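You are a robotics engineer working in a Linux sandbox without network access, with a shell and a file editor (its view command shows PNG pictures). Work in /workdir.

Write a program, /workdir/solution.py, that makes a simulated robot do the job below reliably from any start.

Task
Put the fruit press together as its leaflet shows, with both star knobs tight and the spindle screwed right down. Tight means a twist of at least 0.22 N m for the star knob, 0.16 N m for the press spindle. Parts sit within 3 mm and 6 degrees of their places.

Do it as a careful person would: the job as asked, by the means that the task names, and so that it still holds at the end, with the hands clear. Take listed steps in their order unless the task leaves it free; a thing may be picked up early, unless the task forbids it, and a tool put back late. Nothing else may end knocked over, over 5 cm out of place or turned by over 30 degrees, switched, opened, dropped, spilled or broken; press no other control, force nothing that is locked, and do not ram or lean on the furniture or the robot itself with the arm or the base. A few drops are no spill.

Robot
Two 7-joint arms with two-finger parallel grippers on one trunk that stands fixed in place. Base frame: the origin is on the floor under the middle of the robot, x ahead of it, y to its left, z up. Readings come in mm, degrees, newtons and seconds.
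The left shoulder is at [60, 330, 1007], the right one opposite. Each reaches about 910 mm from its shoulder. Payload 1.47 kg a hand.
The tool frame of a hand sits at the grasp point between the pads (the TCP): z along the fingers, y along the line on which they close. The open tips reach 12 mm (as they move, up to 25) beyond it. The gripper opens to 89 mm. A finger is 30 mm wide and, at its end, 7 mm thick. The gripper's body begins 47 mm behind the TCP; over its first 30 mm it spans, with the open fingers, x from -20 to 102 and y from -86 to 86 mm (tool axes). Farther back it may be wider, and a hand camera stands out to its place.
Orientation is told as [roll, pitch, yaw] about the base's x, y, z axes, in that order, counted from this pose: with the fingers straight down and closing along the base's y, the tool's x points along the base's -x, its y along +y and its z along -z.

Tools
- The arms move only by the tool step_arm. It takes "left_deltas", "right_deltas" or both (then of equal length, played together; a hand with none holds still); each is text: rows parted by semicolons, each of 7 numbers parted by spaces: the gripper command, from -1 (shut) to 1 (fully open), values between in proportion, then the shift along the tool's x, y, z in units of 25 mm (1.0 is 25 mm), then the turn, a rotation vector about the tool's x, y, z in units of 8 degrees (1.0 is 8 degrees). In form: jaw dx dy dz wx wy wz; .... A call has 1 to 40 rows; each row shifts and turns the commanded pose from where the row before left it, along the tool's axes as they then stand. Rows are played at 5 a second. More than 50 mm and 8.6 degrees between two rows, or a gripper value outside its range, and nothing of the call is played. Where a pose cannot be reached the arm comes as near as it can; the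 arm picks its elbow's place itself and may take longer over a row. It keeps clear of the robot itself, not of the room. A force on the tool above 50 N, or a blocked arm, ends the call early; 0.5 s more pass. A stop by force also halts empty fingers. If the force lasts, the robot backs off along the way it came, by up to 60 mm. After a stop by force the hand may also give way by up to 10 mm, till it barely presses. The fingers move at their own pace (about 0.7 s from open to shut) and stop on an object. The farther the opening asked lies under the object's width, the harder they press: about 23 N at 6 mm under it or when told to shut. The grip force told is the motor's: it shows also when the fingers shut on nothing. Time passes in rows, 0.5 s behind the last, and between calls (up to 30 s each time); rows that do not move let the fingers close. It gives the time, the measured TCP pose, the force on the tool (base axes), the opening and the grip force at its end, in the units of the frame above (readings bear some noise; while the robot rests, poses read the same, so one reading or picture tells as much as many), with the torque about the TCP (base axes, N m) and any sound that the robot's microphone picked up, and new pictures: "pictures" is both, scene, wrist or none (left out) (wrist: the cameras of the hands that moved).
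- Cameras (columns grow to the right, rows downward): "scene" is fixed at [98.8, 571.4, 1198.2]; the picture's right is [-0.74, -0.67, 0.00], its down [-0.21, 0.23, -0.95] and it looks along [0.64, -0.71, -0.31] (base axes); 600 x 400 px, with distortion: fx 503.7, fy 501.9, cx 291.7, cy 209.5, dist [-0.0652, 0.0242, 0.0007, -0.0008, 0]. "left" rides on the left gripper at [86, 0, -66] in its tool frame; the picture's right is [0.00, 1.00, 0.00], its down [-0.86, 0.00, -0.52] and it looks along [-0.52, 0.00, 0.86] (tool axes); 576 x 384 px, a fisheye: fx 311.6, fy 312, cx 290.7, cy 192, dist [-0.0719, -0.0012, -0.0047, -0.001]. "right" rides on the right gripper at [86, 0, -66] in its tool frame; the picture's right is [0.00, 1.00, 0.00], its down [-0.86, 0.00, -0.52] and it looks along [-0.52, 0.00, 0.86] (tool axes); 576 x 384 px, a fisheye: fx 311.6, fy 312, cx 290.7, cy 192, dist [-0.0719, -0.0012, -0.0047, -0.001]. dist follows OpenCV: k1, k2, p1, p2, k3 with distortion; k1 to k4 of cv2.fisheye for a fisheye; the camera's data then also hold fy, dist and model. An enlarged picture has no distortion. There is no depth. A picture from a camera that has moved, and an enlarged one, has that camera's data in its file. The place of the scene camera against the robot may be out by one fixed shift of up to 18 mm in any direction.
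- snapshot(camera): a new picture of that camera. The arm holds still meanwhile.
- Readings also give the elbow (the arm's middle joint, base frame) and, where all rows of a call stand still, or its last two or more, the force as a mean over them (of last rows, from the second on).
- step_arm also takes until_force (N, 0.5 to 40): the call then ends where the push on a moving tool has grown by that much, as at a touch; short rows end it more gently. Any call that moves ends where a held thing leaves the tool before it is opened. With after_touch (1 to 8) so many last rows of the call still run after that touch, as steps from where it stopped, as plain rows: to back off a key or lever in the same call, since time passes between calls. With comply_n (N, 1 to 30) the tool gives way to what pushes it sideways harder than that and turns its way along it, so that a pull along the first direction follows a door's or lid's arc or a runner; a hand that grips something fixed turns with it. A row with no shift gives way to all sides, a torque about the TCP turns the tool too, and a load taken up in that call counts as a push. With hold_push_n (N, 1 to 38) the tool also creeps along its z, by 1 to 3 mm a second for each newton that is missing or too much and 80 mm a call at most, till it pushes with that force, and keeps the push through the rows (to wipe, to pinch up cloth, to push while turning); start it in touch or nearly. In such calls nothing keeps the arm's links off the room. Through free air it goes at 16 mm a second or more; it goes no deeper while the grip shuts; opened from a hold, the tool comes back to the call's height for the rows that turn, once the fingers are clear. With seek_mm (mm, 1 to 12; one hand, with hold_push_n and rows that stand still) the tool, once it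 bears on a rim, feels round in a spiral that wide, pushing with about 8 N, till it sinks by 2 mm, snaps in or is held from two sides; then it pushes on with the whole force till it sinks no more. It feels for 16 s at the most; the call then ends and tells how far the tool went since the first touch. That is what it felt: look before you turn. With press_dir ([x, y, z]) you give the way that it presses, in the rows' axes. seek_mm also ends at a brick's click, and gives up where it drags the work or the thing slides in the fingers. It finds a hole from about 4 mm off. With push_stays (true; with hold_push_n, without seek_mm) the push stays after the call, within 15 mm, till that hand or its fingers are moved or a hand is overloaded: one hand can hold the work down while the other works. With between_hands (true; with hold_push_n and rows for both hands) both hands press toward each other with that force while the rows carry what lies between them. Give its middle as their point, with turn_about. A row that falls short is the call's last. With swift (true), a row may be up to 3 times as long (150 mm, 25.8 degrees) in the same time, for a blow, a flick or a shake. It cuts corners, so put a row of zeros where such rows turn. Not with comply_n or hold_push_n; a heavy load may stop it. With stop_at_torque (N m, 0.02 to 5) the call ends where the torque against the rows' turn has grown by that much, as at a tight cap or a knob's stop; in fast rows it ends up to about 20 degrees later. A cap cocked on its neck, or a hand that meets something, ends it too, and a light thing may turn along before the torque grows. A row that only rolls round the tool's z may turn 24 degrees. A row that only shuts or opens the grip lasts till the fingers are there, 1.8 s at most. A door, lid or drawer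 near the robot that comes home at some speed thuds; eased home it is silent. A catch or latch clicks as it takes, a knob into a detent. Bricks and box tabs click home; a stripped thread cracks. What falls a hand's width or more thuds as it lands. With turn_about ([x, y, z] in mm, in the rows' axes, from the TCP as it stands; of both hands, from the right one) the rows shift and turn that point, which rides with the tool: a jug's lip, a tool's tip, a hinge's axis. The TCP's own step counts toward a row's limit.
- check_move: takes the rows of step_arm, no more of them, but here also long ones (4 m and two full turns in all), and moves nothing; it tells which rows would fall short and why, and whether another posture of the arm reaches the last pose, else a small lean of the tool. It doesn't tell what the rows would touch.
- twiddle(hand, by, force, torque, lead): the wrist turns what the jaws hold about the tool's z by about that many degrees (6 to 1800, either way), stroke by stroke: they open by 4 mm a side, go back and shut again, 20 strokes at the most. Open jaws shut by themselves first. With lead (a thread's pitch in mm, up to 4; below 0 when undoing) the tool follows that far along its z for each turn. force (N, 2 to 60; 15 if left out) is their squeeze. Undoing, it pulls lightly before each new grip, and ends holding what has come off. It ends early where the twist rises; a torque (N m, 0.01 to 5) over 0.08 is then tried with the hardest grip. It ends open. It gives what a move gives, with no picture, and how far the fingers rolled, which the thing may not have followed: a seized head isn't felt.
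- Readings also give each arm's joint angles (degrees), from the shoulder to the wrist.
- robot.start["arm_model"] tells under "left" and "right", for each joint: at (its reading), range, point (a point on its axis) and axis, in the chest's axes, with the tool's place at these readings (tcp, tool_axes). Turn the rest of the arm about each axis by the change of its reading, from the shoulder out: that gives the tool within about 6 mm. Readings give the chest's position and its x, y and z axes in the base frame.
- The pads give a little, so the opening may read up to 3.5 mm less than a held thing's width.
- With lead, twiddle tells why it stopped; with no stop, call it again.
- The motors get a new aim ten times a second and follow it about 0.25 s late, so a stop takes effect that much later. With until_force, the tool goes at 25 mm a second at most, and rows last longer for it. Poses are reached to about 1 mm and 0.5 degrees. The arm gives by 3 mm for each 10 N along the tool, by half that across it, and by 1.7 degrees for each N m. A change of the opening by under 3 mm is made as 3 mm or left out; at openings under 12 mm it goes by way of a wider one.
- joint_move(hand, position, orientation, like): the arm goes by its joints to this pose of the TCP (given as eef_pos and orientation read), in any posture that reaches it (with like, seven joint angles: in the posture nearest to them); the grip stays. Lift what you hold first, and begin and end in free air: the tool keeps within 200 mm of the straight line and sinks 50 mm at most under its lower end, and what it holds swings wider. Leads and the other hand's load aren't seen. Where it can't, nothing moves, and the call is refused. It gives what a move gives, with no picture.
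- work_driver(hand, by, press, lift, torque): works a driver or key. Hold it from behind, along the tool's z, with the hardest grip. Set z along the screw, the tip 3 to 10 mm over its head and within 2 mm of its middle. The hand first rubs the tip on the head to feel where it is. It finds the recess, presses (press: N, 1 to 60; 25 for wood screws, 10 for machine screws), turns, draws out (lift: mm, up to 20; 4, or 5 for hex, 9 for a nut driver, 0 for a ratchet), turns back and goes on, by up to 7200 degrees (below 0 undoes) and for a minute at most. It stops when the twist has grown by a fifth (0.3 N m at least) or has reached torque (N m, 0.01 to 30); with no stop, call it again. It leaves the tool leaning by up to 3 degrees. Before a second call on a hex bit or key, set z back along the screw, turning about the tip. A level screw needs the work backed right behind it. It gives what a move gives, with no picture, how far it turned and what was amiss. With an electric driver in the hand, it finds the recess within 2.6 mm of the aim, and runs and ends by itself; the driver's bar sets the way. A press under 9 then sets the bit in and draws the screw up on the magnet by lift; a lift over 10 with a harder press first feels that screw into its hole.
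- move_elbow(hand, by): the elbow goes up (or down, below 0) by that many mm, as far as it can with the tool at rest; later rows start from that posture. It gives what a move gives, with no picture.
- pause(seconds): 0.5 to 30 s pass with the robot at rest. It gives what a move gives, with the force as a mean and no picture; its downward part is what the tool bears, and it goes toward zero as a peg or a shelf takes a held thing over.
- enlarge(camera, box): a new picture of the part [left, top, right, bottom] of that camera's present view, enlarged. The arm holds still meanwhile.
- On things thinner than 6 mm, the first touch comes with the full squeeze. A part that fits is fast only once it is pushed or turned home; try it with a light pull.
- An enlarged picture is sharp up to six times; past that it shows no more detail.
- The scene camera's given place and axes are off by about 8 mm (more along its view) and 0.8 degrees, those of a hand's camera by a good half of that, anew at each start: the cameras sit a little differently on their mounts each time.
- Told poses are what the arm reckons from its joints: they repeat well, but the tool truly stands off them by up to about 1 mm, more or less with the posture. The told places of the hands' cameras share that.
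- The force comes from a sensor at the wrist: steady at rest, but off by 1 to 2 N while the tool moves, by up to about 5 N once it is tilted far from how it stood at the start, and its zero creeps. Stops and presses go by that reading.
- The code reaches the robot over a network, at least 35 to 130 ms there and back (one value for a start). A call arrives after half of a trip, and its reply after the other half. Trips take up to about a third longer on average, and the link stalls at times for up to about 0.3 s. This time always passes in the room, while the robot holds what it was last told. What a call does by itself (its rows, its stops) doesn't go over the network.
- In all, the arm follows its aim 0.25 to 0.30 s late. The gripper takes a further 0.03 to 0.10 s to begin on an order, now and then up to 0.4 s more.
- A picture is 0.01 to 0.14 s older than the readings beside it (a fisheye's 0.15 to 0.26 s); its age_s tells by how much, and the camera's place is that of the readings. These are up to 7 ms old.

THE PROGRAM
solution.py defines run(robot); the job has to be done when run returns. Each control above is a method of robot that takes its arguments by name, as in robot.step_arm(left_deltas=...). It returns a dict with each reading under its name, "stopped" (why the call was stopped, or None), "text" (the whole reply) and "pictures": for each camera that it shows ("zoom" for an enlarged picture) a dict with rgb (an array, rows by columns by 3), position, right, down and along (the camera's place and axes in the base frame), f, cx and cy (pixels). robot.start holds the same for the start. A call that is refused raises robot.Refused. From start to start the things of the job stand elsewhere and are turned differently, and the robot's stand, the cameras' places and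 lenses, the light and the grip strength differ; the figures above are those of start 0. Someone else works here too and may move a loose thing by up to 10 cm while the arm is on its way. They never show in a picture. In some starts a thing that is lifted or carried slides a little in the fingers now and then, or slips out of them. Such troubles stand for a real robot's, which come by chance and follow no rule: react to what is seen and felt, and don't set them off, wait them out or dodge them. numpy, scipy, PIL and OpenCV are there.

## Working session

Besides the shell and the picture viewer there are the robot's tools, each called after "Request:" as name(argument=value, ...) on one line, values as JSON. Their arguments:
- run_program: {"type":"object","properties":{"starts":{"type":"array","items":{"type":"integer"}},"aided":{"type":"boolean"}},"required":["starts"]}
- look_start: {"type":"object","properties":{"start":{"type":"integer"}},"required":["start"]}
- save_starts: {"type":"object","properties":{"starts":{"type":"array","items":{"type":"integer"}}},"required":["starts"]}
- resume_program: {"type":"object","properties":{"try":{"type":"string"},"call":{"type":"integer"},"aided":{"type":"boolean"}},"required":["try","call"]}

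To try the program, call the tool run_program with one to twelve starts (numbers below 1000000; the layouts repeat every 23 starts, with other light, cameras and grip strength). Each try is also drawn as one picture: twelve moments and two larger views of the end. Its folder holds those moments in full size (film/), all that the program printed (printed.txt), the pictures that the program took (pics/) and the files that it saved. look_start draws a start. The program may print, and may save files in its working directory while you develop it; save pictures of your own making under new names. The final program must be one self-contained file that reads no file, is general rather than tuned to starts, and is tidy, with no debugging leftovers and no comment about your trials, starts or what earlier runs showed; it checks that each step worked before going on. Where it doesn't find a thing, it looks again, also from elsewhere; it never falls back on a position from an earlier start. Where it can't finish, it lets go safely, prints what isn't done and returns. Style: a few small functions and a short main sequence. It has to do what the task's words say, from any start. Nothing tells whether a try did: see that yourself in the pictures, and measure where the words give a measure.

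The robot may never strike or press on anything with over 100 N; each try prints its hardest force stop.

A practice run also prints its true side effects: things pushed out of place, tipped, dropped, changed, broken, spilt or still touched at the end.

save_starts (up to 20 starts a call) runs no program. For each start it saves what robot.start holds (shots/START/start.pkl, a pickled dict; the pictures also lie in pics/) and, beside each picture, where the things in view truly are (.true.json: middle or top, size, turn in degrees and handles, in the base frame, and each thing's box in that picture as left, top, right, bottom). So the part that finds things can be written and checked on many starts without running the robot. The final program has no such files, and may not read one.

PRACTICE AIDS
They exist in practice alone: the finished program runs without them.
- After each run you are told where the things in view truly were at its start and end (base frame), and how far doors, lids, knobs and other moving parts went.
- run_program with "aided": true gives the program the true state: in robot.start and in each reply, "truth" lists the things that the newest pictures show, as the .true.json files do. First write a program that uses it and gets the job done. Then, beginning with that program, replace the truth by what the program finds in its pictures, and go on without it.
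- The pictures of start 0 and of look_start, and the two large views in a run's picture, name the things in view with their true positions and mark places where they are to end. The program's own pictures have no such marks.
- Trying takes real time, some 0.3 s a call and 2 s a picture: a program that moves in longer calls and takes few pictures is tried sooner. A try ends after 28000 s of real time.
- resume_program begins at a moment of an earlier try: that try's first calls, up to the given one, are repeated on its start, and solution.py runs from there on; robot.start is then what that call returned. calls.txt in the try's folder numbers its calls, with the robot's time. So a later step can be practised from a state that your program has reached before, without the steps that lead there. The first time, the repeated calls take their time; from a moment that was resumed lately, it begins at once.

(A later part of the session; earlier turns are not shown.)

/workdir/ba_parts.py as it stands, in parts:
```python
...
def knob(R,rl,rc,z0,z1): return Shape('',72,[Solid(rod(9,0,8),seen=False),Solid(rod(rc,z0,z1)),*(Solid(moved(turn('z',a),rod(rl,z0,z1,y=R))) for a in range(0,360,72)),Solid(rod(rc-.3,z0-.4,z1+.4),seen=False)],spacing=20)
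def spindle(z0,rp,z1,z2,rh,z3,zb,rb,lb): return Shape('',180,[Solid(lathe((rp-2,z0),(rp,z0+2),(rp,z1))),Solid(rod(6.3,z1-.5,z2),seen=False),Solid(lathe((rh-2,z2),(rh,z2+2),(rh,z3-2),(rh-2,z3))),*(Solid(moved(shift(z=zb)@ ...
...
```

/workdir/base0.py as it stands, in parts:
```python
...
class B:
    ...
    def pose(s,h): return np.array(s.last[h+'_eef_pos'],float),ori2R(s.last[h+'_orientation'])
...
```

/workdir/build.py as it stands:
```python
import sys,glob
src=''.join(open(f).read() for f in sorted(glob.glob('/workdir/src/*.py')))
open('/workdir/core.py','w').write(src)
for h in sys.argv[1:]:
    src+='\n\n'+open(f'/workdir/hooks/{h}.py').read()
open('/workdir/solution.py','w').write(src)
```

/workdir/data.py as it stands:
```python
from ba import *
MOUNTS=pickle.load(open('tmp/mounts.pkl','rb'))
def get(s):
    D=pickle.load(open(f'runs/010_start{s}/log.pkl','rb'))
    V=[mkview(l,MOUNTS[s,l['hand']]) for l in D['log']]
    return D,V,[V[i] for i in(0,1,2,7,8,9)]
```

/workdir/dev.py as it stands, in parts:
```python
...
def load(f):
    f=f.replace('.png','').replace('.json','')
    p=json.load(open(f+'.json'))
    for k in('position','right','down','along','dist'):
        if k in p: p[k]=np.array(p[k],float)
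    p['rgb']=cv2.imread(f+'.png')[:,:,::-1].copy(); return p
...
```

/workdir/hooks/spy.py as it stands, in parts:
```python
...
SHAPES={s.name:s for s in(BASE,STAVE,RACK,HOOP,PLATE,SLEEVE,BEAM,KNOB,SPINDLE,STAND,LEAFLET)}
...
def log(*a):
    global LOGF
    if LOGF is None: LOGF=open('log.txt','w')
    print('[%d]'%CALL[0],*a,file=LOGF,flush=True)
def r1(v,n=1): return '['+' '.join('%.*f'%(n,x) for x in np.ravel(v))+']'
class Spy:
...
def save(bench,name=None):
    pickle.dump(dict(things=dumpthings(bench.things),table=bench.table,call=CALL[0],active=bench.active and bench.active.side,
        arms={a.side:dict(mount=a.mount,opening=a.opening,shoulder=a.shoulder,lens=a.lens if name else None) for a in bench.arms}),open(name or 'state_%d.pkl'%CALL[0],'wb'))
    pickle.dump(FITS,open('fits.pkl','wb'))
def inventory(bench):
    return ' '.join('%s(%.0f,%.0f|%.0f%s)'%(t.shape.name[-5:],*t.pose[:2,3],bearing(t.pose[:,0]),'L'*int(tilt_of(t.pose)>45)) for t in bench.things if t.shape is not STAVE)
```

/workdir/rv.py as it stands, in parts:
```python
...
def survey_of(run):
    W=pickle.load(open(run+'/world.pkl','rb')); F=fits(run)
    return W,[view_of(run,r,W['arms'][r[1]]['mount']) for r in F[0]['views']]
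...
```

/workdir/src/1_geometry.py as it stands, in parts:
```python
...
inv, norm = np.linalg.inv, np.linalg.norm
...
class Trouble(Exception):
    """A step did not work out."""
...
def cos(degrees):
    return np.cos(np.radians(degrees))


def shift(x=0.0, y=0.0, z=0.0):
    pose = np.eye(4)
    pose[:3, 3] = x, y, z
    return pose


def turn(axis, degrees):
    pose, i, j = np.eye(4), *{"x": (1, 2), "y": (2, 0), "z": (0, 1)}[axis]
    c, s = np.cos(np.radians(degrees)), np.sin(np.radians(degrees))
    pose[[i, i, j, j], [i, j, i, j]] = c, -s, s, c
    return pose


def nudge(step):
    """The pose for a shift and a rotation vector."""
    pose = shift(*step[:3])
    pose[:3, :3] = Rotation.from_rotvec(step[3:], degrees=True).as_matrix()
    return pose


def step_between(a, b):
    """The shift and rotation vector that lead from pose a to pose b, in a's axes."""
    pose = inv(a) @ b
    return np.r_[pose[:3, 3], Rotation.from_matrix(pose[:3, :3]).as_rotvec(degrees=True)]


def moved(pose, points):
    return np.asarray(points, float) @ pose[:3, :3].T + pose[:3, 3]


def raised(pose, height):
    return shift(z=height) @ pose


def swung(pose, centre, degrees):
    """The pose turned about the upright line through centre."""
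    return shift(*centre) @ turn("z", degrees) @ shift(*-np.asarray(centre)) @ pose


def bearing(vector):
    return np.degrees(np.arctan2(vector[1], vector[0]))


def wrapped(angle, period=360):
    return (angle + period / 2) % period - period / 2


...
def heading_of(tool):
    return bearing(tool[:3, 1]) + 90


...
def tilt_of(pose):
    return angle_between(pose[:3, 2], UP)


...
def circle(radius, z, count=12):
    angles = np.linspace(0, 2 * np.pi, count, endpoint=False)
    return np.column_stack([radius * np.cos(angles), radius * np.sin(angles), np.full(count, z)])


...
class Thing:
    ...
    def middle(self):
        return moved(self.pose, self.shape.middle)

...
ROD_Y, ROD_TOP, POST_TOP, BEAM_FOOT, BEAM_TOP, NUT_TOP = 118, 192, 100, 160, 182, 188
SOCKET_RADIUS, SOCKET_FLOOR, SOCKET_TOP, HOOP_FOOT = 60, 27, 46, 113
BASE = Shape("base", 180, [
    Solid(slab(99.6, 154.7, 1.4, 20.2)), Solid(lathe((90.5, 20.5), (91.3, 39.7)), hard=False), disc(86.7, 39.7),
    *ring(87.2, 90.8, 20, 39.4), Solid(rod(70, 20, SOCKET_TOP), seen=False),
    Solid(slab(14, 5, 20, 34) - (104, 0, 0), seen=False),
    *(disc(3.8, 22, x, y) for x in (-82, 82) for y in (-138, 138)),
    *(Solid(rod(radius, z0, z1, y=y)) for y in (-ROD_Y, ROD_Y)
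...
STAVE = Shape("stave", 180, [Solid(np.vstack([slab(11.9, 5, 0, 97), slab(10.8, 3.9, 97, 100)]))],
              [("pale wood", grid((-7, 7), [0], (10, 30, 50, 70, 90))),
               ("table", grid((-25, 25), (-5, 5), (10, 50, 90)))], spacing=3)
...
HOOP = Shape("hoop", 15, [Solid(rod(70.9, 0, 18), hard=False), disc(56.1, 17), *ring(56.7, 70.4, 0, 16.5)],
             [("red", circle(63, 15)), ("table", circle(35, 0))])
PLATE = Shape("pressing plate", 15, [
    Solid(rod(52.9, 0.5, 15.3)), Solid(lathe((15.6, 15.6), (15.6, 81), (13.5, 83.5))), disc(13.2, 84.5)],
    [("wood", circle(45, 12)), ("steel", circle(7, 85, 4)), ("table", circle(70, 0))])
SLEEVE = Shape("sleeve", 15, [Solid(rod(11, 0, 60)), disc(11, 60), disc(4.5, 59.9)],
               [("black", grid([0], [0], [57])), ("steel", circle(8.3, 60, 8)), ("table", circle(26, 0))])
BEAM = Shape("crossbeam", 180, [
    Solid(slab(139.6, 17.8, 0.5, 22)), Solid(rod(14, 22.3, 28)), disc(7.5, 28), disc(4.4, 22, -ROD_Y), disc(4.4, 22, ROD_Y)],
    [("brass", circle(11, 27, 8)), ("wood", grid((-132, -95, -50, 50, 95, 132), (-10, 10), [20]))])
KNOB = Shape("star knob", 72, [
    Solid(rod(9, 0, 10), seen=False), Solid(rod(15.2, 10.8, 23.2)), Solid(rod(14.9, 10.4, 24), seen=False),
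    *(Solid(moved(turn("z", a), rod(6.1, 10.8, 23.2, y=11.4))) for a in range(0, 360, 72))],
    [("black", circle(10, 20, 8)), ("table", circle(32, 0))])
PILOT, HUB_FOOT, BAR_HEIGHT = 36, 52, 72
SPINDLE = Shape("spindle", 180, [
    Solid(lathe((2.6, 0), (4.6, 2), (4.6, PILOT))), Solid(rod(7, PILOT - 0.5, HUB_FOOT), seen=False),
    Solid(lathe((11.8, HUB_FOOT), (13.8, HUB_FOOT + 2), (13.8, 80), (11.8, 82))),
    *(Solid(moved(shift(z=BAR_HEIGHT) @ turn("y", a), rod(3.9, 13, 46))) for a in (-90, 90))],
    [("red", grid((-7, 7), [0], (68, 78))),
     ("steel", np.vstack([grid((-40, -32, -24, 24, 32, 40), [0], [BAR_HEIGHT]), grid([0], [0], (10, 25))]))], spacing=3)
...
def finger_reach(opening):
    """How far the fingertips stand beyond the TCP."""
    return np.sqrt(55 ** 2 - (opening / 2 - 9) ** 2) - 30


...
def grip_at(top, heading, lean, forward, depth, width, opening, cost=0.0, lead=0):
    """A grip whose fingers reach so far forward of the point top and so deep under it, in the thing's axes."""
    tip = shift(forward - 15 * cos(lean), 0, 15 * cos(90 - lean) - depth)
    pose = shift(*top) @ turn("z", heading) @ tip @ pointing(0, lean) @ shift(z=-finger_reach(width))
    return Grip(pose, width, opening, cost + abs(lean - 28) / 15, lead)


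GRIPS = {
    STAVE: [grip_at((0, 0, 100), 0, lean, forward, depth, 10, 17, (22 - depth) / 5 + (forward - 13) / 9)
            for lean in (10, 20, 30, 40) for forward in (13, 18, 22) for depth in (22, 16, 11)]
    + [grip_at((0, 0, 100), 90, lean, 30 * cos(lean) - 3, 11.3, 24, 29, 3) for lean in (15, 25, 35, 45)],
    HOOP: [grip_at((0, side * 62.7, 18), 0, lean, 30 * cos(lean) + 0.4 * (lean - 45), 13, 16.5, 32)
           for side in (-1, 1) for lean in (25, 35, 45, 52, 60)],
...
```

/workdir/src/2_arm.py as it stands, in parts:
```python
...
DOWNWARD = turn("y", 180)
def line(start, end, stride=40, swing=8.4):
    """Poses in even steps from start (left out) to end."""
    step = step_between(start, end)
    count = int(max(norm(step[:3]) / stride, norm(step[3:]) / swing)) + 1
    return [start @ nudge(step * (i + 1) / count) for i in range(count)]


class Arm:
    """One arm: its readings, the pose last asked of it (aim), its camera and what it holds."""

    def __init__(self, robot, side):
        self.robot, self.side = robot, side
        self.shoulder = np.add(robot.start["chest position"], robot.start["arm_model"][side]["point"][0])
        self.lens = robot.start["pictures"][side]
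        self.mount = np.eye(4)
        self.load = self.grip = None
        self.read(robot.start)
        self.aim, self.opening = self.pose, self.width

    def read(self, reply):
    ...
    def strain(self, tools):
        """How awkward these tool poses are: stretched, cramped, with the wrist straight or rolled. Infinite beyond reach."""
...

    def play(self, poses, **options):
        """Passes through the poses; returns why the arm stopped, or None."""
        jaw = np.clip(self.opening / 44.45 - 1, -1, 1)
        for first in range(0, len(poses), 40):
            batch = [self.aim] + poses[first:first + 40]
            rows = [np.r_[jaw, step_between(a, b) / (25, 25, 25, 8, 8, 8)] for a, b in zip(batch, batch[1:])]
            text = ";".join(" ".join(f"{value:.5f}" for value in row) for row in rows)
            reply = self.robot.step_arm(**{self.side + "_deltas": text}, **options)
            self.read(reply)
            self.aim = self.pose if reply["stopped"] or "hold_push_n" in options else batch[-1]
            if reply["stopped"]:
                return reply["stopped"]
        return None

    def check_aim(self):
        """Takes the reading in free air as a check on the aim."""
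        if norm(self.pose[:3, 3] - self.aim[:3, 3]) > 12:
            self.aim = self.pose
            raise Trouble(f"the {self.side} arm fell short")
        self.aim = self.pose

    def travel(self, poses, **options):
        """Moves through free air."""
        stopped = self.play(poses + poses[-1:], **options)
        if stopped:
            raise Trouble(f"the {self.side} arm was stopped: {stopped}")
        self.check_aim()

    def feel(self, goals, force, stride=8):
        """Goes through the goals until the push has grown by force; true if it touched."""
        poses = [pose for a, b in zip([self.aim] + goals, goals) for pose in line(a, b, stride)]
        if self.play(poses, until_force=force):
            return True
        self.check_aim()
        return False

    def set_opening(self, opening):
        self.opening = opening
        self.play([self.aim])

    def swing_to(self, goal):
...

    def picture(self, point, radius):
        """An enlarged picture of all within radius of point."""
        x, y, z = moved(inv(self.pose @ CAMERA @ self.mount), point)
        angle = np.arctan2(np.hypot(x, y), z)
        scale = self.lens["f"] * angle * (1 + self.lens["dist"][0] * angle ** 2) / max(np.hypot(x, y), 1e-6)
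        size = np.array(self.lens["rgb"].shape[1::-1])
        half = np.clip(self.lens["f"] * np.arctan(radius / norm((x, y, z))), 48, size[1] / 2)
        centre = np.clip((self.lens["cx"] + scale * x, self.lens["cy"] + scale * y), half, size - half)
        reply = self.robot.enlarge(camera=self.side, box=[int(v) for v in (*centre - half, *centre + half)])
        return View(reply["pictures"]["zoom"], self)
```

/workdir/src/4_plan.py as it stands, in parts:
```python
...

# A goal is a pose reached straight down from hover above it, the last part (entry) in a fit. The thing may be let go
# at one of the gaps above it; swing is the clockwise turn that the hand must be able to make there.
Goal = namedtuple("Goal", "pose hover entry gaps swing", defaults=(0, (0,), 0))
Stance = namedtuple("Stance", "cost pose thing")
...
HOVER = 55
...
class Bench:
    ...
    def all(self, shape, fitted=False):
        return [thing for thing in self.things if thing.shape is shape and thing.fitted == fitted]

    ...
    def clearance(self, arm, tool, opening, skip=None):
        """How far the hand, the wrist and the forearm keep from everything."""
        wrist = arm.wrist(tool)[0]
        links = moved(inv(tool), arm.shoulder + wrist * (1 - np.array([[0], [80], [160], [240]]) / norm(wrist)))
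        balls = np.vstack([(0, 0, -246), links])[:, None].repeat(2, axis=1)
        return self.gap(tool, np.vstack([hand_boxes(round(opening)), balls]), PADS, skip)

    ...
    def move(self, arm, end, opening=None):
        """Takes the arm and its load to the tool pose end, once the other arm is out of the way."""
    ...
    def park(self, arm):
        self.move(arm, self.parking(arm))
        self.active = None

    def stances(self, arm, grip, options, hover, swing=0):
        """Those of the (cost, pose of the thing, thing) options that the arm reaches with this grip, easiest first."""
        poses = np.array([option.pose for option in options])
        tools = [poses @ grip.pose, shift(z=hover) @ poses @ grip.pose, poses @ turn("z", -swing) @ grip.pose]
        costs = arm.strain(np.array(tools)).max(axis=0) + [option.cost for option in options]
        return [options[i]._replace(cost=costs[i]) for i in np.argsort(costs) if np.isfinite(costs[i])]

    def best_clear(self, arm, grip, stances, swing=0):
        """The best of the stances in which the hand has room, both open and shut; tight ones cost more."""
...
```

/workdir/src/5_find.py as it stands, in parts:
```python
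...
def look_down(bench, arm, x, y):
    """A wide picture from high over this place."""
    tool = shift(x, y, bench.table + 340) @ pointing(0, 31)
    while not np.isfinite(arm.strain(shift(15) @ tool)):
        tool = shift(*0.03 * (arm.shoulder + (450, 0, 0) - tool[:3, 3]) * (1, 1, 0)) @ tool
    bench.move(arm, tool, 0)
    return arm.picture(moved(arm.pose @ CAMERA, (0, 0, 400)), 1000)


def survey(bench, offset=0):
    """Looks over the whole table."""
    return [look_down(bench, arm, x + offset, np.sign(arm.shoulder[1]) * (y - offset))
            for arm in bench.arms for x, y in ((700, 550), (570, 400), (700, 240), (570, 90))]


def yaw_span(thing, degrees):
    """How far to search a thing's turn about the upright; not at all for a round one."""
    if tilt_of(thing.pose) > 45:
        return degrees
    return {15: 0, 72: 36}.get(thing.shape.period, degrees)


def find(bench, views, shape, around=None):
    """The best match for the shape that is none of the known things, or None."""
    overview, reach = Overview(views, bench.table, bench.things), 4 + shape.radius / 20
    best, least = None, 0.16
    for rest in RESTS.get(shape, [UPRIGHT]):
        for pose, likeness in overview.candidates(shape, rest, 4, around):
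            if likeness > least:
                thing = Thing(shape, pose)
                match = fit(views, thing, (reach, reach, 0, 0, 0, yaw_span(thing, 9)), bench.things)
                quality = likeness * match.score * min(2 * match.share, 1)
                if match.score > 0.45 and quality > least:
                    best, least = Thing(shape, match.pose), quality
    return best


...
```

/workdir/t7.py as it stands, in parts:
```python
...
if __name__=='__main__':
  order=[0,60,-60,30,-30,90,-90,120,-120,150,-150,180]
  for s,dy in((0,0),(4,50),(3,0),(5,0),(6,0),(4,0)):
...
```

```bash
cd /workdir && head -c 5200 runs/009_start2/printed.txt | cut -c1-150; tail -45 runs/009_start2/solution.py
```

```text
    t=173.3 p=[721.0, -231.4, 964.1] o=[0.1, 25.3, -97.3] F=[0.2, 0.3, 0.5] T=[-0.1, 0.03, 0.0] w=43.9 g=0.0 
0 694 0.011 -0.040 0.012 t=178.7 p=[717.5, -202.8, 965.3] o=[0.2, 25.1, 118.8] F=[-3.2, 0.7, 2.1] T=[0.02, 0.06, -0.03] w=34.1 g=27.6 
    t=182.3 p=[721.7, -232.1, 964.0] o=[0.2, 25.5, -97.3] F=[0.1, 0.1, 0.4] T=[-0.06, 0.02, 0.0] w=43.7 g=0.0 
1 838 0.023 0.023 0.013 t=187.4 p=[717.9, -202.7, 964.1] o=[0.2, 25.1, 118.5] F=[-3.6, 0.1, 2.0] T=[0.08, 0.03, -0.04] w=34.1 g=27.6 
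    t=190.9 p=[720.9, -231.7, 962.7] o=[-0.1, 25.6, -97.4] F=[0.0, 0.8, 0.7] T=[-0.15, 0.01, 0.0] w=43.7 g=0.0 
2 982 0.014 -0.029 0.033 t=196.6 p=[717.5, -202.3, 962.8] o=[-0.1, 25.2, 118.3] F=[-3.6, 0.2, 2.7] T=[0.03, 0.05, -0.02] w=34.1 g=27.5 
    t=200.3 p=[720.8, -232.1, 961.2] o=[-0.1, 25.5, -97.4] F=[0.4, -0.1, 0.8] T=[-0.03, 0.07, 0.01] w=43.7 g=0.0 
3 1126 0.024 0.010 0.051 t=205.4 p=[717.7, -202.4, 961.7] o=[0.0, 25.3, 118.5] F=[-3.5, 0.3, 1.8] T=[0.01, 0.03, 0.0] w=34.1 g=27.7 
    t=208.5 p=[720.2, -231.4, 960.3] o=[0.0, 25.5, -97.4] F=[0.4, 0.4, 0.6] T=[-0.1, 0.05, 0.01] w=43.7 g=0.0 
4 1270 -0.001 0.025 0.032 t=213.9 p=[717.5, -202.1, 960.6] o=[0.1, 25.3, 118.4] F=[-3.6, 0.5, 3.4] T=[0.02, 0.07, -0.02] w=34.1 g=27.9 
    t=217.3 p=[719.9, -231.2, 959.0] o=[0.2, 25.7, -97.7] F=[0.0, 0.4, 0.3] T=[-0.07, 0.0, -0.01] w=43.7 g=0.0 
5 1414 0.010 0.017 0.022 t=222.5 p=[717.6, -202.4, 959.3] o=[0.2, 25.5, 118.3] F=[-3.1, 0.7, 3.8] T=[0.02, 0.11, -0.02] w=34.1 g=28.1 
    t=225.9 p=[720.3, -231.0, 957.8] o=[0.6, 25.6, -97.4] F=[-0.4, 0.6, 0.6] T=[-0.14, -0.05, -0.03] w=43.7 g=0.1 
6 1558 -0.002 0.011 0.048 t=231.2 p=[717.4, -202.2, 958.5] o=[0.1, 25.3, 118.3] F=[-2.0, 0.3, 2.8] T=[0.03, 0.09, 0.02] w=33.6 g=27.9 
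    t=234.5 p=[720.0, -230.4, 956.5] o=[0.5, 25.8, -97.7] F=[-0.1, 0.5, 0.2] T=[-0.08, 0.0, -0.01] w=44.4 g=0.0 
7 1702 0.023 0.043 0.054 t=239.7 p=[717.4, -202.0, 956.9] o=[-0.2, 25.1, 118.3] F=[-4.3, 0.3, 2.1] T=[0.07, 0.02, -0.01] w=33.6 g=27.8 
    t=242.9 p=[719.2, -230.6, 955.4] o=[0.5, 25.5, -97.4] F=[-0.1, 0.1, 0.2] T=[-0.04, 0.01, 0.01] w=44.4 g=0.2 
8 1846 0.014 0.028 0.034 t=248.1 p=[717.4, -201.8, 955.7] o=[-0.1, 25.3, 118.2] F=[-1.5, -0.1, 2.6] T=[-0.01, 0.09, 0.01] w=33.1 g=28.3 
    t=251.2 p=[719.4, -230.8, 954.8] o=[0.7, 25.5, -97.7] F=[0.4, 0.2, 0.6] T=[-0.08, 0.07, 0.01] w=44.4 g=0.0 
9 1990 -0.001 0.021 0.036 t=256.6 p=[717.5, -202.4, 954.4] o=[-0.2, 25.5, 118.1] F=[3.3, 0.5, 3.1] T=[-0.1, 0.29, 0.09] w=32.9 g=28.3 
    t=260.6 p=[719.2, -230.8, 952.7] o=[0.3, 25.9, -97.7] F=[0.4, 0.3, 0.3] T=[-0.07, 0.06, 0.02] w=43.9 g=0.1 
10 2134 0.023 0.001 0.033 t=266.0 p=[716.9, -201.6, 953.9] o=[-0.2, 25.4, 118.0] F=[-1.1, 1.8, 3.3] T=[0.0, 0.12, 0.03] w=32.9 g=27.9 
    t=269.7 p=[719.4, -231.2, 950.9] o=[0.5, 25.5, -97.9] F=[0.0, 0.0, 0.5] T=[-0.07, 0.02, 0.0] w=43.9 g=0.1 
STOP t=273.9 p=[709.0, -213.6, 951.8] o=[0.2, 25.9, 170.0] F=[0.7, 0.5, 0.3] T=[-0.16, 0.16, -0.27] w=33.1 g=28.4 stopped in row 13 (right hand): the 
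11 2278 -0.001 0.030 -0.281 t=273.9 p=[709.0, -213.6, 951.8] o=[0.2, 25.9, 170.0] F=[0.7, 0.5, 0.3] T=[-0.16, 0.16, -0.27] w=33.1 g=28.4 stopped in ro
0.525 t=274.8 p=[708.8, -212.8, 951.9] o=[0.3, 26.0, 167.2] F=[-2.0, -1.6, 1.0] T=[0.09, 0.01, 0.49] w=33.1 g=28.0 
0.555 t=275.8 p=[709.2, -211.6, 952.0] o=[0.3, 26.0, 163.6] F=[1.3, -0.8, 0.3] T=[0.06, 0.03, 0.55] w=33.1 g=27.5 
0.452 t=276.8 p=[710.0, -210.7, 951.7] o=[0.5, 26.0, 159.3] F=[-2.2, -1.8, 1.3] T=[-0.01, 0.01, 0.41] w=33.1 g=27.7 
0.418 t=277.8 p=[710.6, -209.2, 951.8] o=[0.6, 26.2, 155.2] F=[0.6, -1.6, 0.4] T=[0.07, -0.02, 0.4] w=33.6 g=27.8 
0.297 t=278.8 p=[710.8, -208.3, 951.7] o=[0.5, 25.9, 151.0] F=[-1.2, -2.5, 1.4] T=[0.04, 0.02, 0.25] w=34.1 g=27.7 
0.350 t=279.7 p=[711.4, -207.6, 951.8] o=[0.4, 26.0, 147.2] F=[-0.1, -2.9, 0.4] T=[0.1, -0.04, 0.31] w=34.1 g=27.7 
0.324 t=280.7 p=[711.5, -205.9, 951.6] o=[0.5, 25.9, 143.3] F=[-2.8, -2.3, 1.4] T=[0.08, 0.05, 0.26] w=33.6 g=28.2 
0.323 t=281.7 p=[711.7, -204.3, 952.0] o=[0.3, 25.8, 139.0] F=[-3.8, -1.7, 0.8] T=[0.11, 0.05, 0.25] w=34.1 g=28.4 
0.291 t=282.7 p=[712.4, -203.6, 951.7] o=[0.5, 25.7, 135.0] F=[-3.6, -1.7, 0.7] T=[0.03, 0.07, 0.22] w=34.1 g=27.8 
0.408 t=283.7 p=[713.3, -203.0, 951.4] o=[0.3, 25.8, 131.1] F=[-4.6, -2.7, 0.5] T=[0.16, -0.07, 0.31] w=33.6 g=27.8 
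0.432 t=284.7 p=[714.4, -202.1, 951.3] o=[0.4, 25.8, 127.1] F=[-3.1, -2.3, 0.1] T=[0.2, 0.12, 0.36] w=33.6 g=27.4 
0.431 t=285.6 p=[715.5, -201.7, 951.4] o=[0.4, 25.8, 123.4] F=[-3.1, -2.3, 0.4] T=[0.2, 0.03, 0.36] w=33.6 g=28.2 
0.419 t=286.6 p=[716.8, -201.4, 951.4] o=[0.4, 25.7, 119.3] F=[-2.4, -2.5, 0.2] T=[0.12, -0.01, 0.36] w=33.6 g=28.0 
0.485 t=287.6 p=[717.6, -201.0, 951.4] o=[0.4, 25.9, 115.6] F=[-2.0, -3.0, 0.2] T=[0.15, 0.05, 0.43] w=33.6 g=27.4 
grip t=288.6 p=[718.4, -200.1, 951.8] o=[-0.1, 25.8, 114.3] F=[0.4, -0.1, 0.2] T=[0.01, 0.05, -0.02] w=43.7 g=0.0 
        if r['stopped']:
            s.sync()
            if tag is None: print('STOP',rd(s.b,s.h))
        if 'hold_push_n' in k: s.sync()
        return r
    def go(s,p,R=None,step=45,settle=1,tag=None,w=None,**k):
        p=np.array(p,float); R=s.R if R is None else R
        if w is not None: s.w=w
        rv=Rot.from_matrix(s.R.T@R).as_rotvec(); n=int(max(1,np.ceil(np.linalg.norm(p-s.p)/step),np.ceil(np.degrees(np.linalg.norm(rv))/8.4)))
        return s.play([(s.p+(p-s.p)*(i+1)/n,s.R@Rot.from_rotvec(rv*(i+1)/n).as_matrix()) for i in range(n)]+[(p,R)]*settle,tag,**k)
    def fine(s,p,R=None,tag='fine',**k):
        R=s.R if R is None else R
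        s.sync(); s.go(p,R,**k)
        for i in range(3):
            q,Q=s.b.pose(s.h)
            if np.linalg.norm(q-p)<.6 and Rot.from_matrix(Q.T@R).magnitude()<.005: break
            s.p=s.p+.7*(q-s.p); s.R=s.R@Rot.from_rotvec(.7*Rot.from_matrix(s.R.T@Q).as_rotvec()).as_matrix(); s.go(p,R)
        print(tag,i,rd(s.b,s.h),np.round(p,1))
    def grip(s,w,tag='grip'): s.w=w; return s.play([(s.p,s.R)],tag)
    def jm(s,p,R,like=[0,0,0,110,0,60,0]): jm(s.b,s.h,p,R,like); s.sync()
    def turn(s,c,deg,dz=0,step=8,tag=None,**k):
        n=int(np.ceil(abs(deg)/step)); c=np.array(c,float); ps=[]
        for i in range(1,n+1):
            Q=Rot.from_euler('z',deg*i/n,degrees=True).as_matrix(); ps.append((c+Q@(s.p-c)+Z*dz*i/n,Q@s.R))
        return s.play(ps,tag,**k)
    def shot(s,P,half): shot(s.b,s.h,P,half,'x')
V=lambda *a:np.array(a,float)
def tq(a,c):
    r=a.b.last; return r[a.h+'_wrist_torque'][2]+np.cross((V(*r[a.h+'_eef_pos'])-c)/1000,r[a.h+'_wrist_force'])[2]
def run(robot):
    b=B(robot); Lf=A(b,'left'); Rt=A(b,'right')
    C=V(725,-99.5,0); rod=C+[0,-118,932]
    a=Rt; tot=550; a.w=44
    a.turn(rod,24,step=8)
    for k in range(24):
        a.grip(44,tag=None); t0=tq(a,rod)
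        if k%3==0: a.shot(rod+20*Z,30)
        a.turn(rod,144,step=24,swift=True); print('   ',rd(b,'right'))
        a.grip(0,tag=None); t1=tq(a,rod)
        r=a.turn(rod,-144,dz=-.5,stop_at_torque=.2); tot+=144
        print(k,tot,'%.3f %.3f %.3f'%(t0,t1,tq(a,rod)),rd(b,'right'))
        if r['stopped']: break
    for k in range(14):
        a.turn(rod,-4,step=2); print('%.3f'%tq(a,rod),rd(b,'right'))
    a.grip(44); a.shot(rod+20*Z,30)
```

```bash
cd /workdir && python - <<'E'
p='src/2_arm.py'; s=open(p).read()
s=s.replace('"""One arm: its readings, the pose last asked of it (aim), its camera and what it holds."""','"""One arm: its readings, its camera, the opening asked of its fingers and what it holds."""')
s=s.replace("self.aim, self.opening = self.pose, self.width","self.opening = self.width")
a=s.index("    def play("); b=s.index("    def picture(")
s=s[:a]+'''    def play(self, poses, **options):
        """Passes through the poses; returns why the arm stopped, or None."""
        jaw = np.clip(self.opening / 44.45 - 1, -1, 1)
        for first in range(0, len(poses), 36):
            lead_in = [] if options.get("swift") else line(self.pose, poses[first], 48, 8.5)[:-1]
            batch = [self.pose, *lead_in, *poses[first:first + 36]]
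            rows = [np.r_[jaw, step_between(a, b) / (25, 25, 25, 8, 8, 8)] for a, b in zip(batch, batch[1:])]
            text = ";".join(" ".join(f"{value:.5f}" for value in row) for row in rows)
            reply = self.robot.step_arm(**{self.side + "_deltas": text}, **options)
            self.read(reply)
            if reply["stopped"]:
                return reply["stopped"]
        return None

    def check_at(self, goal):
        if norm(self.pose[:3, 3] - goal[:3, 3]) > 8:
            raise Trouble(f"the {self.side} arm fell short")

    def travel(self, poses, **options):
        """Moves through free air."""
        stopped = self.play(poses + poses[-1:], **options)
        if stopped:
            raise Trouble(f"the {self.side} arm was stopped: {stopped}")
        self.check_at(poses[-1])

    def feel(self, goals, force, stride=8):
        """Goes through the goals until the push has grown by force; true if it touched."""
        if self.play([pose for a, b in zip([self.pose] + goals, goals) for pose in line(a, b, stride)], until_force=force):
            return True
        self.check_at(goals[-1])
        return False

    def set_opening(self, opening):
        self.opening = opening
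        self.play([self.pose])

    def twist(self, axis):
        """The torque on the resting hand about the upright line through axis, in N m."""
        self.read(self.robot.pause(seconds=0.6))
        return (self.torque + np.cross(self.pose[:3, 3] - axis, self.force) / 1000)[2]

    def swing_to(self, goal):
        """Goes to goal by the joints, into a posture with the elbow up and the wrist untwisted."""
        angles = Rotation.from_matrix((goal @ inv(DOWNWARD))[:3, :3]).as_euler("xyz", degrees=True)
        self.read(self.robot.joint_move(hand=self.side, position=goal[:3, 3].tolist(), orientation=angles.tolist(),
                                        like=[0, 0, 0, 110, 0, 60, 0]))

'''+s[b:]
open(p,'w').write(s)
p='src/4_plan.py'; s=open(p).read()
s=s.replace("arm.aim","arm.pose")
s=s.replace('''# A goal is a pose reached straight down from hover above it, the last part (entry) in a fit. The thing may be let go
# at one of the gaps above it; swing is the clockwise turn that the hand must be able to make there.
Goal = namedtuple("Goal", "pose hover entry gaps swing", defaults=(0, (0,), 0))''','''# A goal is a pose on a host, reached straight down from hover above it, the last part (entry) in a fit. The thing may
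# be let go at one of the gaps above it; swing is the clockwise turn that starts its thread there.
Goal = namedtuple("Goal", "host pose hover entry gaps swing", defaults=(0, (0,), 0))''')
open(p,'w').write(s)
p='src/5_find.py'; s=open(p).read()
s=s.replace('''    if tilt_of(thing.pose) > 45:
        return degrees
    return {15: 0, 72: 36}.get(thing.shape.period, degrees)
''','''    return degrees if thing.shape.period > 15 or tilt_of(thing.pose) > 45 else 0
''')
s=s.replace("yaw_span(thing, 9)","yaw_span(thing, 36 if shape is KNOB else 9)").replace("best, least = None, 0.16","best, least = None, 0.22")
open(p,'w').write(s)
E
cat > src/6_handle.py <<'E'


# ---------------------------------------------------------------- taking and fitting a part

def way_out(tool, grip):
    """The poses by which the open hand leaves a grip."""
    back = tool @ shift(z=-grip.lead)
    return [back, raised(back, HOVER)]


def let_go(arm, grip):
    """Opens the fingers and takes the hand clear."""
    arm.load = None
    arm.set_opening(grip.opening)
    back, above = way_out(arm.pose, grip)
    arm.travel(line(arm.pose, back, 10) + line(back, above, 14))


def is_still_there(bench, arm, thing):
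    """Corrects where a loose thing lies from a close picture."""
    view = arm.picture(thing.middle, thing.shape.radius + 10)
    match = fit([view], thing, (4, 4, 0, 0, 0, yaw_span(thing, 5)), bench.things)
    if match.score > 0.55:
        thing.pose = match.pose
    return match.score > 0.55


def search(bench, arm, thing):
    """Looks for a thing that is no longer where it was: first around that place, then everywhere."""
    bench.things.remove(thing)
    x, y = np.clip(thing.middle[0], 560, 800), thing.middle[1]
    views = [look_down(bench, arm, x - 40 + dx, y + dy) for dx, dy in ((-50, -90), (50, 0), (-50, 90))]
    found = find(bench, views, thing.shape, thing.middle) or find(bench, survey(bench, 30), thing.shape)
    if found:
        bench.things.append(found)


def take(bench, plan):
    """Takes hold of the planned thing; false if it lay too far off for that plan."""
    arm, grip, thing = plan.arm, plan.grip, plan.take.thing
    planned = plan.take.pose @ grip.pose
    hold = inv(thing.pose) @ planned
    bench.move(arm, way_out(planned, grip)[-1], grip.opening)
    if not is_still_there(bench, arm, thing):
        search(bench, arm, thing)
        return False
    tool = thing.pose @ hold
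    if bench.clearance(arm, tool, grip.opening, thing) < 0.3:
        return False
    back, above = way_out(tool, grip)
    arm.travel(line(arm.pose, above) + line(above, raised(back, 40), 10))
    blocked = arm.feel([back, tool], 6)
    offset = step_between(tool, arm.pose) * (1, 0, 1, 0, 1, 0)
    if not blocked:
        arm.set_opening(0)
    if blocked or abs(arm.width + 1 - grip.width) > 4:
        let_go(arm, grip)
        raise Trouble(f"the {thing.shape.name} was missed")
    arm.load, arm.grip = thing, hold @ nudge(offset)
    arm.travel(line(arm.pose, raised(arm.pose, 25), 8))
    return True


def gauge_load(bench, arm):
    """Measures how the load sits in the fingers, in which it may have slid."""
    view = arm.picture(arm.load.middle, arm.load.shape.radius + 15)
    still, slid = (fit([view], arm.load, spans, bench.things, arm.pose)
                   for spans in ((1.5, 0.8, 1, 1, 1.5, 1), (8, 0.8, 12, 1, 12, 1)))
    match = slid if slid.score > still.score + 0.08 else still
    if match.score > 0.45:
        arm.load.pose, arm.grip = match.pose, inv(match.pose) @ arm.pose


def sighted(bench, arm, goal):
    """The correction that a picture from here makes to the goal's place."""
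    view = arm.picture(goal.pose[:3, 3], 150)
    match = fit([view], goal.host, (2.5, 2.5, 0, 0, 0, 0.6), bench.things)
    return match.pose @ inv(goal.host.pose) if match.score > 0.6 else np.eye(4)


def lower_in(arm, goal, put):
    """Lowers the load to the pose put, feeling for the opening if it lands beside it; true if it went in."""
    def height():
        return arm.load.pose[2, 3] - put[2, 3]

    tool, entry = put @ arm.grip, goal.entry + goal.pose[2, 3] - put[2, 3]
    arm.travel(line(arm.pose, raised(tool, height())))
    touched = arm.feel([raised(tool, entry + 6)], 6)
    if not touched:
        touched = arm.feel([raised(tool, entry + 4), raised(tool, -2 * (entry == goal.entry))], 5, stride=3)
    if touched and 3 < height() < entry + 4:
        arm.play([arm.pose], hold_push_n=6, seek_mm=4, press_dir=(-arm.pose[2, :3]).tolist())
    return height() < 3


def thread_takes(arm, goal):
    """Turns the load clockwise; true if a light pull then shows that its thread holds."""
    axis = arm.load.pose[:3, 3]
    arm.play([raised(swung(arm.pose, axis, -angle), -angle / 120) for angle in np.linspace(0, goal.swing, 11)[1:]],
             stop_at_torque=0.25)
    return arm.feel([raised(arm.pose, 6)], 7, stride=1)


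def set_down(bench, plan, goal):
    """Carries the load to the goal and lets go of it there."""
    arm, thing = plan.arm, plan.arm.load
    for _ in range(3):
        bench.move(arm, raised(plan.put.pose, goal.hover) @ arm.grip)
        gauge_load(bench, arm)
        put = sighted(bench, arm, goal) @ plan.put.pose
        if lower_in(arm, goal, put) and (not goal.swing or thread_takes(arm, goal)):
            break
        arm.travel(line(arm.pose, raised(arm.pose, put[2, 3] + goal.hover - thing.pose[2, 3]), 10))
    else:
        raise Trouble(f"the {thing.shape.name} does not go in")
    thing.pose = goal.pose @ turn("z", bearing((inv(goal.pose) @ (thing.pose if goal.swing else plan.put.pose))[:, 0]))
    let_go(arm, plan.grip)
    view = arm.picture(thing.middle, thing.shape.radius + 15)
    match = fit([view], thing, (2, 2, 10, 1.5, 1.5, yaw_span(thing, 4)), bench.things)
    thing.fitted = True


def put_in(bench, shape, goal):
    """Gets a part of this shape into the goal, and returns it."""
    for _ in range(6):
        plan = bench.plan(bench.all(shape), goal) if bench.all(shape) else None
        if not plan:
            raise Trouble(f"no way to bring a {shape.name}")
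        if take(bench, plan):
            set_down(bench, plan, goal)
            return plan.take.thing
    raise Trouble(f"the {shape.name} is not in its place")


# ---------------------------------------------------------------- tightening

KNOB_PITCH, KNOB_TWIST = 1.5, 0.32
SPINDLE_PITCH, SPINDLE_TWIST, CRANK_RADIUS = 4, 0.25, 39
# The shut fingers beside the spindle's hub, with their tips below its bar.
CRANKS = [grip_at((0, 0, BAR_HEIGHT), 0, lean, 15 * cos(lean) + 13.5 * np.tan(np.radians(lean)), 17, 0, 0)
          for lean in (15, 20, 25, 30, 35)]


def widest_stroke(bench, knob):
    """The arm, grip and tool pose for the widest stroke that can be made on a knob, and that stroke."""
    options = [Stance(0, knob.pose @ spin, knob) for spin in KNOB.spins]
    for sweep in (144, 108, 72, 36):
        choices = [(stance.cost + grip.cost, arm, grip, stance.pose @ grip.pose)
                   for arm in bench.arms for grip in GRIPS[KNOB][::2]
                   for stance in [bench.best_clear(arm, grip, bench.stances(arm, grip, options, HOVER, sweep), sweep)]
                   if stance.cost < 8]
        if choices:
            return (*min(choices, key=lambda choice: choice[0])[1:], sweep)
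    raise Trouble("a star knob is out of reach")


def tighten_knob(bench, knob):
    """Screws a knob down stroke by stroke until it takes the twist."""
    arm, grip, tool, sweep = widest_stroke(bench, knob)
    axis, seat = knob.pose[:3, 3], bench.table + BEAM_TOP
    bench.move(arm, raised(tool, HOVER), grip.opening)
    arm.feel([tool], 6)
    rest = arm.twist(axis)
    for turned in range(0, 4000, sweep):
        arc = [raised(swung(tool, axis, -angle), max(seat - axis[2], -KNOB_PITCH * (turned + angle) / 360))
               for angle in np.linspace(0, sweep, sweep // 8 + 1)]
        back = wrapped(heading_of(tool) - heading_of(arm.pose) - sweep / 2) + sweep / 2
        arm.travel(arc[round(max(back, 0) / 8)::-1][3::3] + arc[:1], swift=True)
        arm.set_opening(0)
        if arm.play(arc[1:], stop_at_torque=0.2):
            for _ in range(10):
                if arm.twist(axis) - rest > KNOB_TWIST:
                    knob.pose = raised(knob.pose, seat - axis[2])
                    let_go(arm, grip)
                    return
                arm.play([swung(arm.pose, axis, -2)])
        arm.set_opening(grip.opening)
    let_go(arm, grip)
    raise Trouble("a star knob does not come tight")


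def crank_stance(bench, spindle):
    """The arm, and its tool pose on the spindle's axis, that best go round the spindle."""
    drop, choices = bench.table + NUT_TOP - HUB_FOOT - spindle.pose[2, 3], []
    for arm, grip, heading in itertools.product(bench.arms, CRANKS, range(-90, 91, 15)):
        tool = shift(*spindle.pose[:3, 3]) @ turn("z", heading) @ grip.pose
        tools = np.array([shift(x, y, z) @ tool for x, y, _ in circle(CRANK_RADIUS, 0, 8) for z in (drop, HOVER)])
        choices.append((arm.strain(tools).max() + grip.cost, arm, tool, tools[::2]))
    for cost, arm, tool, tools in sorted(choices, key=lambda choice: choice[0]):
        if np.isfinite(cost) and all(bench.clearance(arm, pose, 0, spindle) > 3 for pose in tools):
            return arm, tool
    raise Trouble("the spindle is out of reach")


def tighten_spindle(bench, spindle):
    """Cranks the spindle down by its bar, slowly toward the end, until it takes the twist."""
    arm, tool = crank_stance(bench, spindle)
    axis, start = spindle.pose[:3, 3], bearing(spindle.pose[:, 0]) + 90
    travel = axis[2] - (bench.table + NUT_TOP - HUB_FOOT)

    def crank(angle):
        drop = min(travel, SPINDLE_PITCH * angle / 360)
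        return shift(CRANK_RADIUS * cos(start - angle), CRANK_RADIUS * cos(start - angle - 90), -drop) @ tool

    bench.move(arm, raised(crank(0), HOVER), 0)
    arm.feel([crank(0)], 6)
    rest, turned, full = arm.twist(axis), 0, 360 * travel / SPINDLE_PITCH
    while turned < full + 900:
        stride = 6 if turned < full - 400 else 1.8
        stopped = arm.play([crank(turned + stride * i) for i in range(1, 37)], until_force=4)
        aside = arm.pose[:3, 3] - tool[:3, 3]
        turned += wrapped(start - bearing(aside) - turned - 120) + 120
        for _ in range(10 if stopped else 0):
            if arm.twist(axis) - rest > SPINDLE_TWIST:
                arm.travel([crank(turned - 8), crank(turned - 16)] + line(crank(turned - 16), raised(crank(turned - 16), HOVER), 14))
                spindle.pose = raised(spindle.pose, -travel)
                return
            turned += 1
            arm.play([crank(turned)])
    raise Trouble("the spindle does not come tight")
E
cat > src/7_main.py <<'E'


# ---------------------------------------------------------------- the job

def fit_staves(bench, base):
    """The far sockets come first and apart, as they may be reached only with the fingers on a stave's edges."""
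    for angle in (0, -60, 60, -30, -90, -120, 30, -150, 90, 120, 150, 180):
        socket = base.pose @ turn("z", angle) @ shift(SOCKET_RADIUS, 0, SOCKET_FLOOR) @ turn("z", 90)
        put_in(bench, STAVE, Goal(base, socket, 112, SOCKET_TOP - SOCKET_FLOOR, (0, 5, 9, 14)))


def fit_hoop(bench, base):
    put_in(bench, HOOP, Goal(base, base.pose @ shift(z=HOOP_FOOT), 40, 14, (0, 5, 9)))


def fit_plate(bench, base):
    put_in(bench, PLATE, Goal(base, base.pose @ shift(z=SOCKET_TOP), 105, 85))


def fit_sleeves(bench, base):
    for y in (ROD_Y, -ROD_Y):
        put_in(bench, SLEEVE, Goal(base, base.pose @ shift(0, y, POST_TOP), 106, ROD_TOP - POST_TOP))


def fit_beam(bench, base):
    put_in(bench, BEAM, Goal(base, base.pose @ shift(z=BEAM_FOOT) @ turn("z", 90), 46, ROD_TOP - BEAM_FOOT))


def fit_knobs(bench, base):
    for y in (ROD_Y, -ROD_Y):
        tighten_knob(bench, put_in(bench, KNOB, Goal(base, base.pose @ shift(0, y, ROD_TOP - 1), 18, swing=60)))


def fit_spindle(bench, base):
    beam = bench.all(BEAM, fitted=True)[0]
    nut = base.pose @ shift(z=NUT_TOP - PILOT)
    tighten_spindle(bench, put_in(bench, SPINDLE, Goal(beam, nut, PILOT + 16, PILOT, swing=60)))


STEPS = [("staves", fit_staves), ("hoop", fit_hoop), ("pressing plate", fit_plate), ("sleeves", fit_sleeves),
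         ("crossbeam", fit_beam), ("star knobs", fit_knobs), ("spindle", fit_spindle)]


def run(robot):
    bench = Bench(robot)
    get_bearings(bench)
    for name, step in STEPS:
        step(bench, bench.all(BASE)[0])
    bench.park(bench.active)
E
cat > hooks/full.py <<'E'
def desc(b,p):
    g=p.grip; t=p.take.pose@g.pose; u=p.put.pose@g.pose; lean=180-tilt_of(g.pose); tip=moved(g.pose,(-15,0,finger_reach(g.width)))
    return '%s %s w%2d lean%2d corner(%.0f %.0f %.0f) take(%.0f %.0f h%.0f c%.1f) put(%.0f %.0f %.0f h%.0f c%.1f) total %.1f'%(p.take.thing.shape.name,p.arm.side[0],g.width,round(lean),*tip,*p.take.pose[:2,3],wrapped(heading_of(t)),p.take.cost,*p.put.pose[:3,3],wrapped(heading_of(u)),p.put.cost,p.cost)
_take=take
def take(bench,plan):
    log('TAKE',desc(bench,plan)); return _take(bench,plan)
_put_in=put_in
def put_in(bench,shape,goal):
    for t in bench.all(shape,True):
        if norm(t.pose[:2,3]-goal.pose[:2,3])<5: return t
    save(bench); log('PUT_IN',shape.name,r1(goal.pose[:3,3]),'real %.0f'%(time.time()-T0))
    t=_put_in(bench,shape,goal); save(bench); log('DONE',shape.name); return t
_fit2=fit
def fit(views,thing,spans,others=(),frame=None):
    m=_fit2(views,thing,spans,others,frame); tr=getattr(views[0].arm.robot,'truth',None)
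    if tr and len(views)==1:
        c=moved(m.pose,thing.shape.middle); n=[t for t in tr if thing.shape.name.split()[-1] in t['name']]
        if n:
            t=min(n,key=lambda t:norm(c-t['centre'])); log('      truth-fit',r1(t['centre']-c),'tilt',t['tilt'],'vs %.1f'%tilt_of(m.pose),'yaw %.1f'%wrapped(t['yaw']-bearing(m.pose[:,0]),180))
    return m
_tw=Arm.twist
def twist(s,axis):
    v=_tw(s,axis); log('      twist %.3f'%v); return v
Arm.twist=twist
T0=time.time()
def restore(robot,path):
    W=pickle.load(open(path,'rb')); s0=pickle.load(open('/workdir/shots/0/start.pkl','rb')); W0=pickle.load(open(os.path.join(os.path.dirname(path),'world.pkl'),'rb'))
    robot.start=dict(robot.start,arm_model=s0['arm_model'],pictures={k:W0['arms'][k]['lens'] for k in('left','right')})
    bench=Bench(robot); bench.table=W['table']; CALL[0]=W['call']
    for n,p,f in W['things']: t=Thing(SHAPES[n],p); t.fitted=f; bench.things.append(t)
    for a in bench.arms:
        a.mount=W['arms'][a.side]['mount']; a.opening=W['arms'][a.side]['opening']
        if a.side==W['active']: bench.active=a
    return bench
_run=run; _gb=get_bearings; _Bench=Bench
def run(robot):
    global Bench,get_bearings
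    robot=Spy(robot); cfg=json.load(open('/workdir/tmp/cfg.json')) if os.path.exists('/workdir/tmp/cfg.json') else {}
    bench=restore(robot,cfg['state']) if robot.start['time']>0 else _Bench(robot)
    Bench=lambda r:bench
    def gb(b):
        if not b.things: _gb(b)
        log(inventory(b)); log('table',b.table,[r1(step_between(np.eye(4),a.mount),2) for a in b.arms]); save(b,'world.pkl')
    get_bearings=gb
    STEPS[:]=[s for s in STEPS if s[0] not in cfg.get('skip',[])]
    try: _run(robot)
    except Exception as e: log(traceback.format_exc()); print('FAIL',repr(e))
    save(bench); log('END real %.0f'%(time.time()-T0))
E
echo '{}' > tmp/cfg.json
sed -i 's/Goal(B@/Goal(None,B@/g; s/order=\[0,60,-60,30,-30,90,-90,120,-120,150,-150,180\]/order=[0,-60,60,-30,-90,-120,30,-150,90,120,150,180]/' t7.py
python build.py spy full; python -c "import solution"; python t7.py | grep -v "^-\?[36]0 .*total"
```

```text
start 0 [ 725.9 -200.4  740. ]
spind  r w28 lean30 corner( -12   0  54) take( 653 -471 h -78 c1.0 gap15.0) put(h  45 c0.5 gap15.0 z892) total 1.6 0.3s
start 4 [724.81  -0.7  740.  ]
spind  r w28 lean30 corner( -12   0  54) take( 651 -270 h  90 c1.4 gap15.0) put(h  60 c0.5 gap15.0 z892) total 2.0 0.2s
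start 3 [ 725.71 -150.14  740.  ]
spind  NONE 0.2s
start 5 [ 724.95 -200.25  740.  ]
spind  NONE 0.3s
start 6 [ 725.42 -100.62  740.  ]
spind  r w28 lean55 corner(  -0 -10  34) take( 607 -461 h -91 c1.2 gap7.2) put(h  45 c1.9 gap4.3 z892) total 4.9 0.3s
start 4 [724.81 -50.7  740.  ]
spind  r w28 lean30 corner( -12   0  54) take( 651 -320 h  90 c1.5 gap15.0) put(h  60 c0.5 gap15.0 z892) total 2.1 0.1s
```

```bash
cd /workdir && python - <<'E'
p='src/6_handle.py'; s=open(p).read()
a=s.index("    tool, entry = put @ arm.grip"); b=s.index("def set_down(")
s=s[:a]+'''    tool, gap = put @ arm.grip, put[2, 3] - goal.pose[2, 3]
    mouth = goal.entry - gap + 4
    arm.travel(line(arm.pose, raised(tool, height())))
    touched = (arm.feel([raised(tool, mouth + 3)], 6)
               or arm.feel([raised(tool, mouth), raised(tool, -3 if gap < 1 else 0)], 5, stride=3))
    if touched and 3 < height() < mouth:
        arm.play([arm.pose], hold_push_n=6, seek_mm=4, press_dir=(-arm.pose[2, :3]).tolist())
    return height() < 3


def thread_takes(arm, goal, hanging):
    """Turns the load clockwise; true if a light pull then shows that its thread holds."""
    axis = arm.load.pose[:3, 3]
    arm.play([raised(swung(arm.pose, axis, -angle), -angle / 120) for angle in np.linspace(0, goal.swing, 11)[1:]],
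             stop_at_torque=0.25)
    for _ in range(4):
        arm.play([raised(arm.pose, 2)])
        if hanging - arm.force[2] > 3:
            return True
    return False


'''+s[b:]
s=s.replace('''        put = sighted(bench, arm, goal) @ plan.put.pose
        if lower_in(arm, goal, put) and (not goal.swing or thread_takes(arm, goal)):''','''        put, hanging = sighted(bench, arm, goal) @ plan.put.pose, arm.force[2]
        if lower_in(arm, goal, put) and (not goal.swing or thread_takes(arm, goal, hanging)):''')
a=s.index("    for turned in range(0, 4000, sweep):"); b=s.index("            for _ in range(10):\n                if arm.twist(axis) - rest > KNOB")
s=s[:a]+'''    for turned in range(0, 4000, sweep):
        start = raised(tool, max(seat - axis[2], -KNOB_PITCH * (turned + sweep / 2) / 360))
        back = wrapped(heading_of(start) - heading_of(arm.pose) - sweep / 2) + sweep / 2
        arm.travel(arc(start, axis, -back, 0, 22), swift=True)
        arm.set_opening(0)
        if arm.play(arc(start, axis, 0, -sweep, 8), stop_at_torque=0.2):
'''+s[b:]
s=s.replace('''    arm.play([raised(swung(arm.pose, axis, -angle), -angle / 120) for angle in np.linspace(0, goal.swing, 11)[1:]],
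             stop_at_torque=0.25)
''','''    arm.play(arc(raised(arm.pose, -0.5), axis, 0, -goal.swing, 6), stop_at_torque=0.25)
''')
open(p,'w').write(s)
p='src/2_arm.py'; s=open(p).read()
s=s.replace('''class Arm:''','''def arc(pose, axis, start, end, swing):
    """The pose turned about the upright line through axis, in even steps from the angle start (left out) to end."""
    return [swung(pose, axis, angle) for angle in np.linspace(start, end, int(abs(end - start) / swing) + 2)[1:]]


class Arm:''',1)
open(p,'w').write(s)
p='hooks/full.py'; s=open(p).read()
s=s.replace("    STEPS[:]=[s for s in STEPS if s[0] not in cfg.get('skip',[])]","""    key=[str(int(t['centre'][0])) for t in robot.start.get('truth',[]) if 'hoop' in t['name']]
    STEPS[:]=[s for s in STEPS if s[0] not in cfg.get('skip',[])+cfg.get(key[0] if key else '',[])]""")
open(p,'w').write(s)
E
echo '{"765":["staves","hoop","pressing plate"],"798":["staves","hoop","pressing plate"]}' > tmp/cfg.json
python build.py spy full; python -c "import solution"
```

```text
(no output)
```

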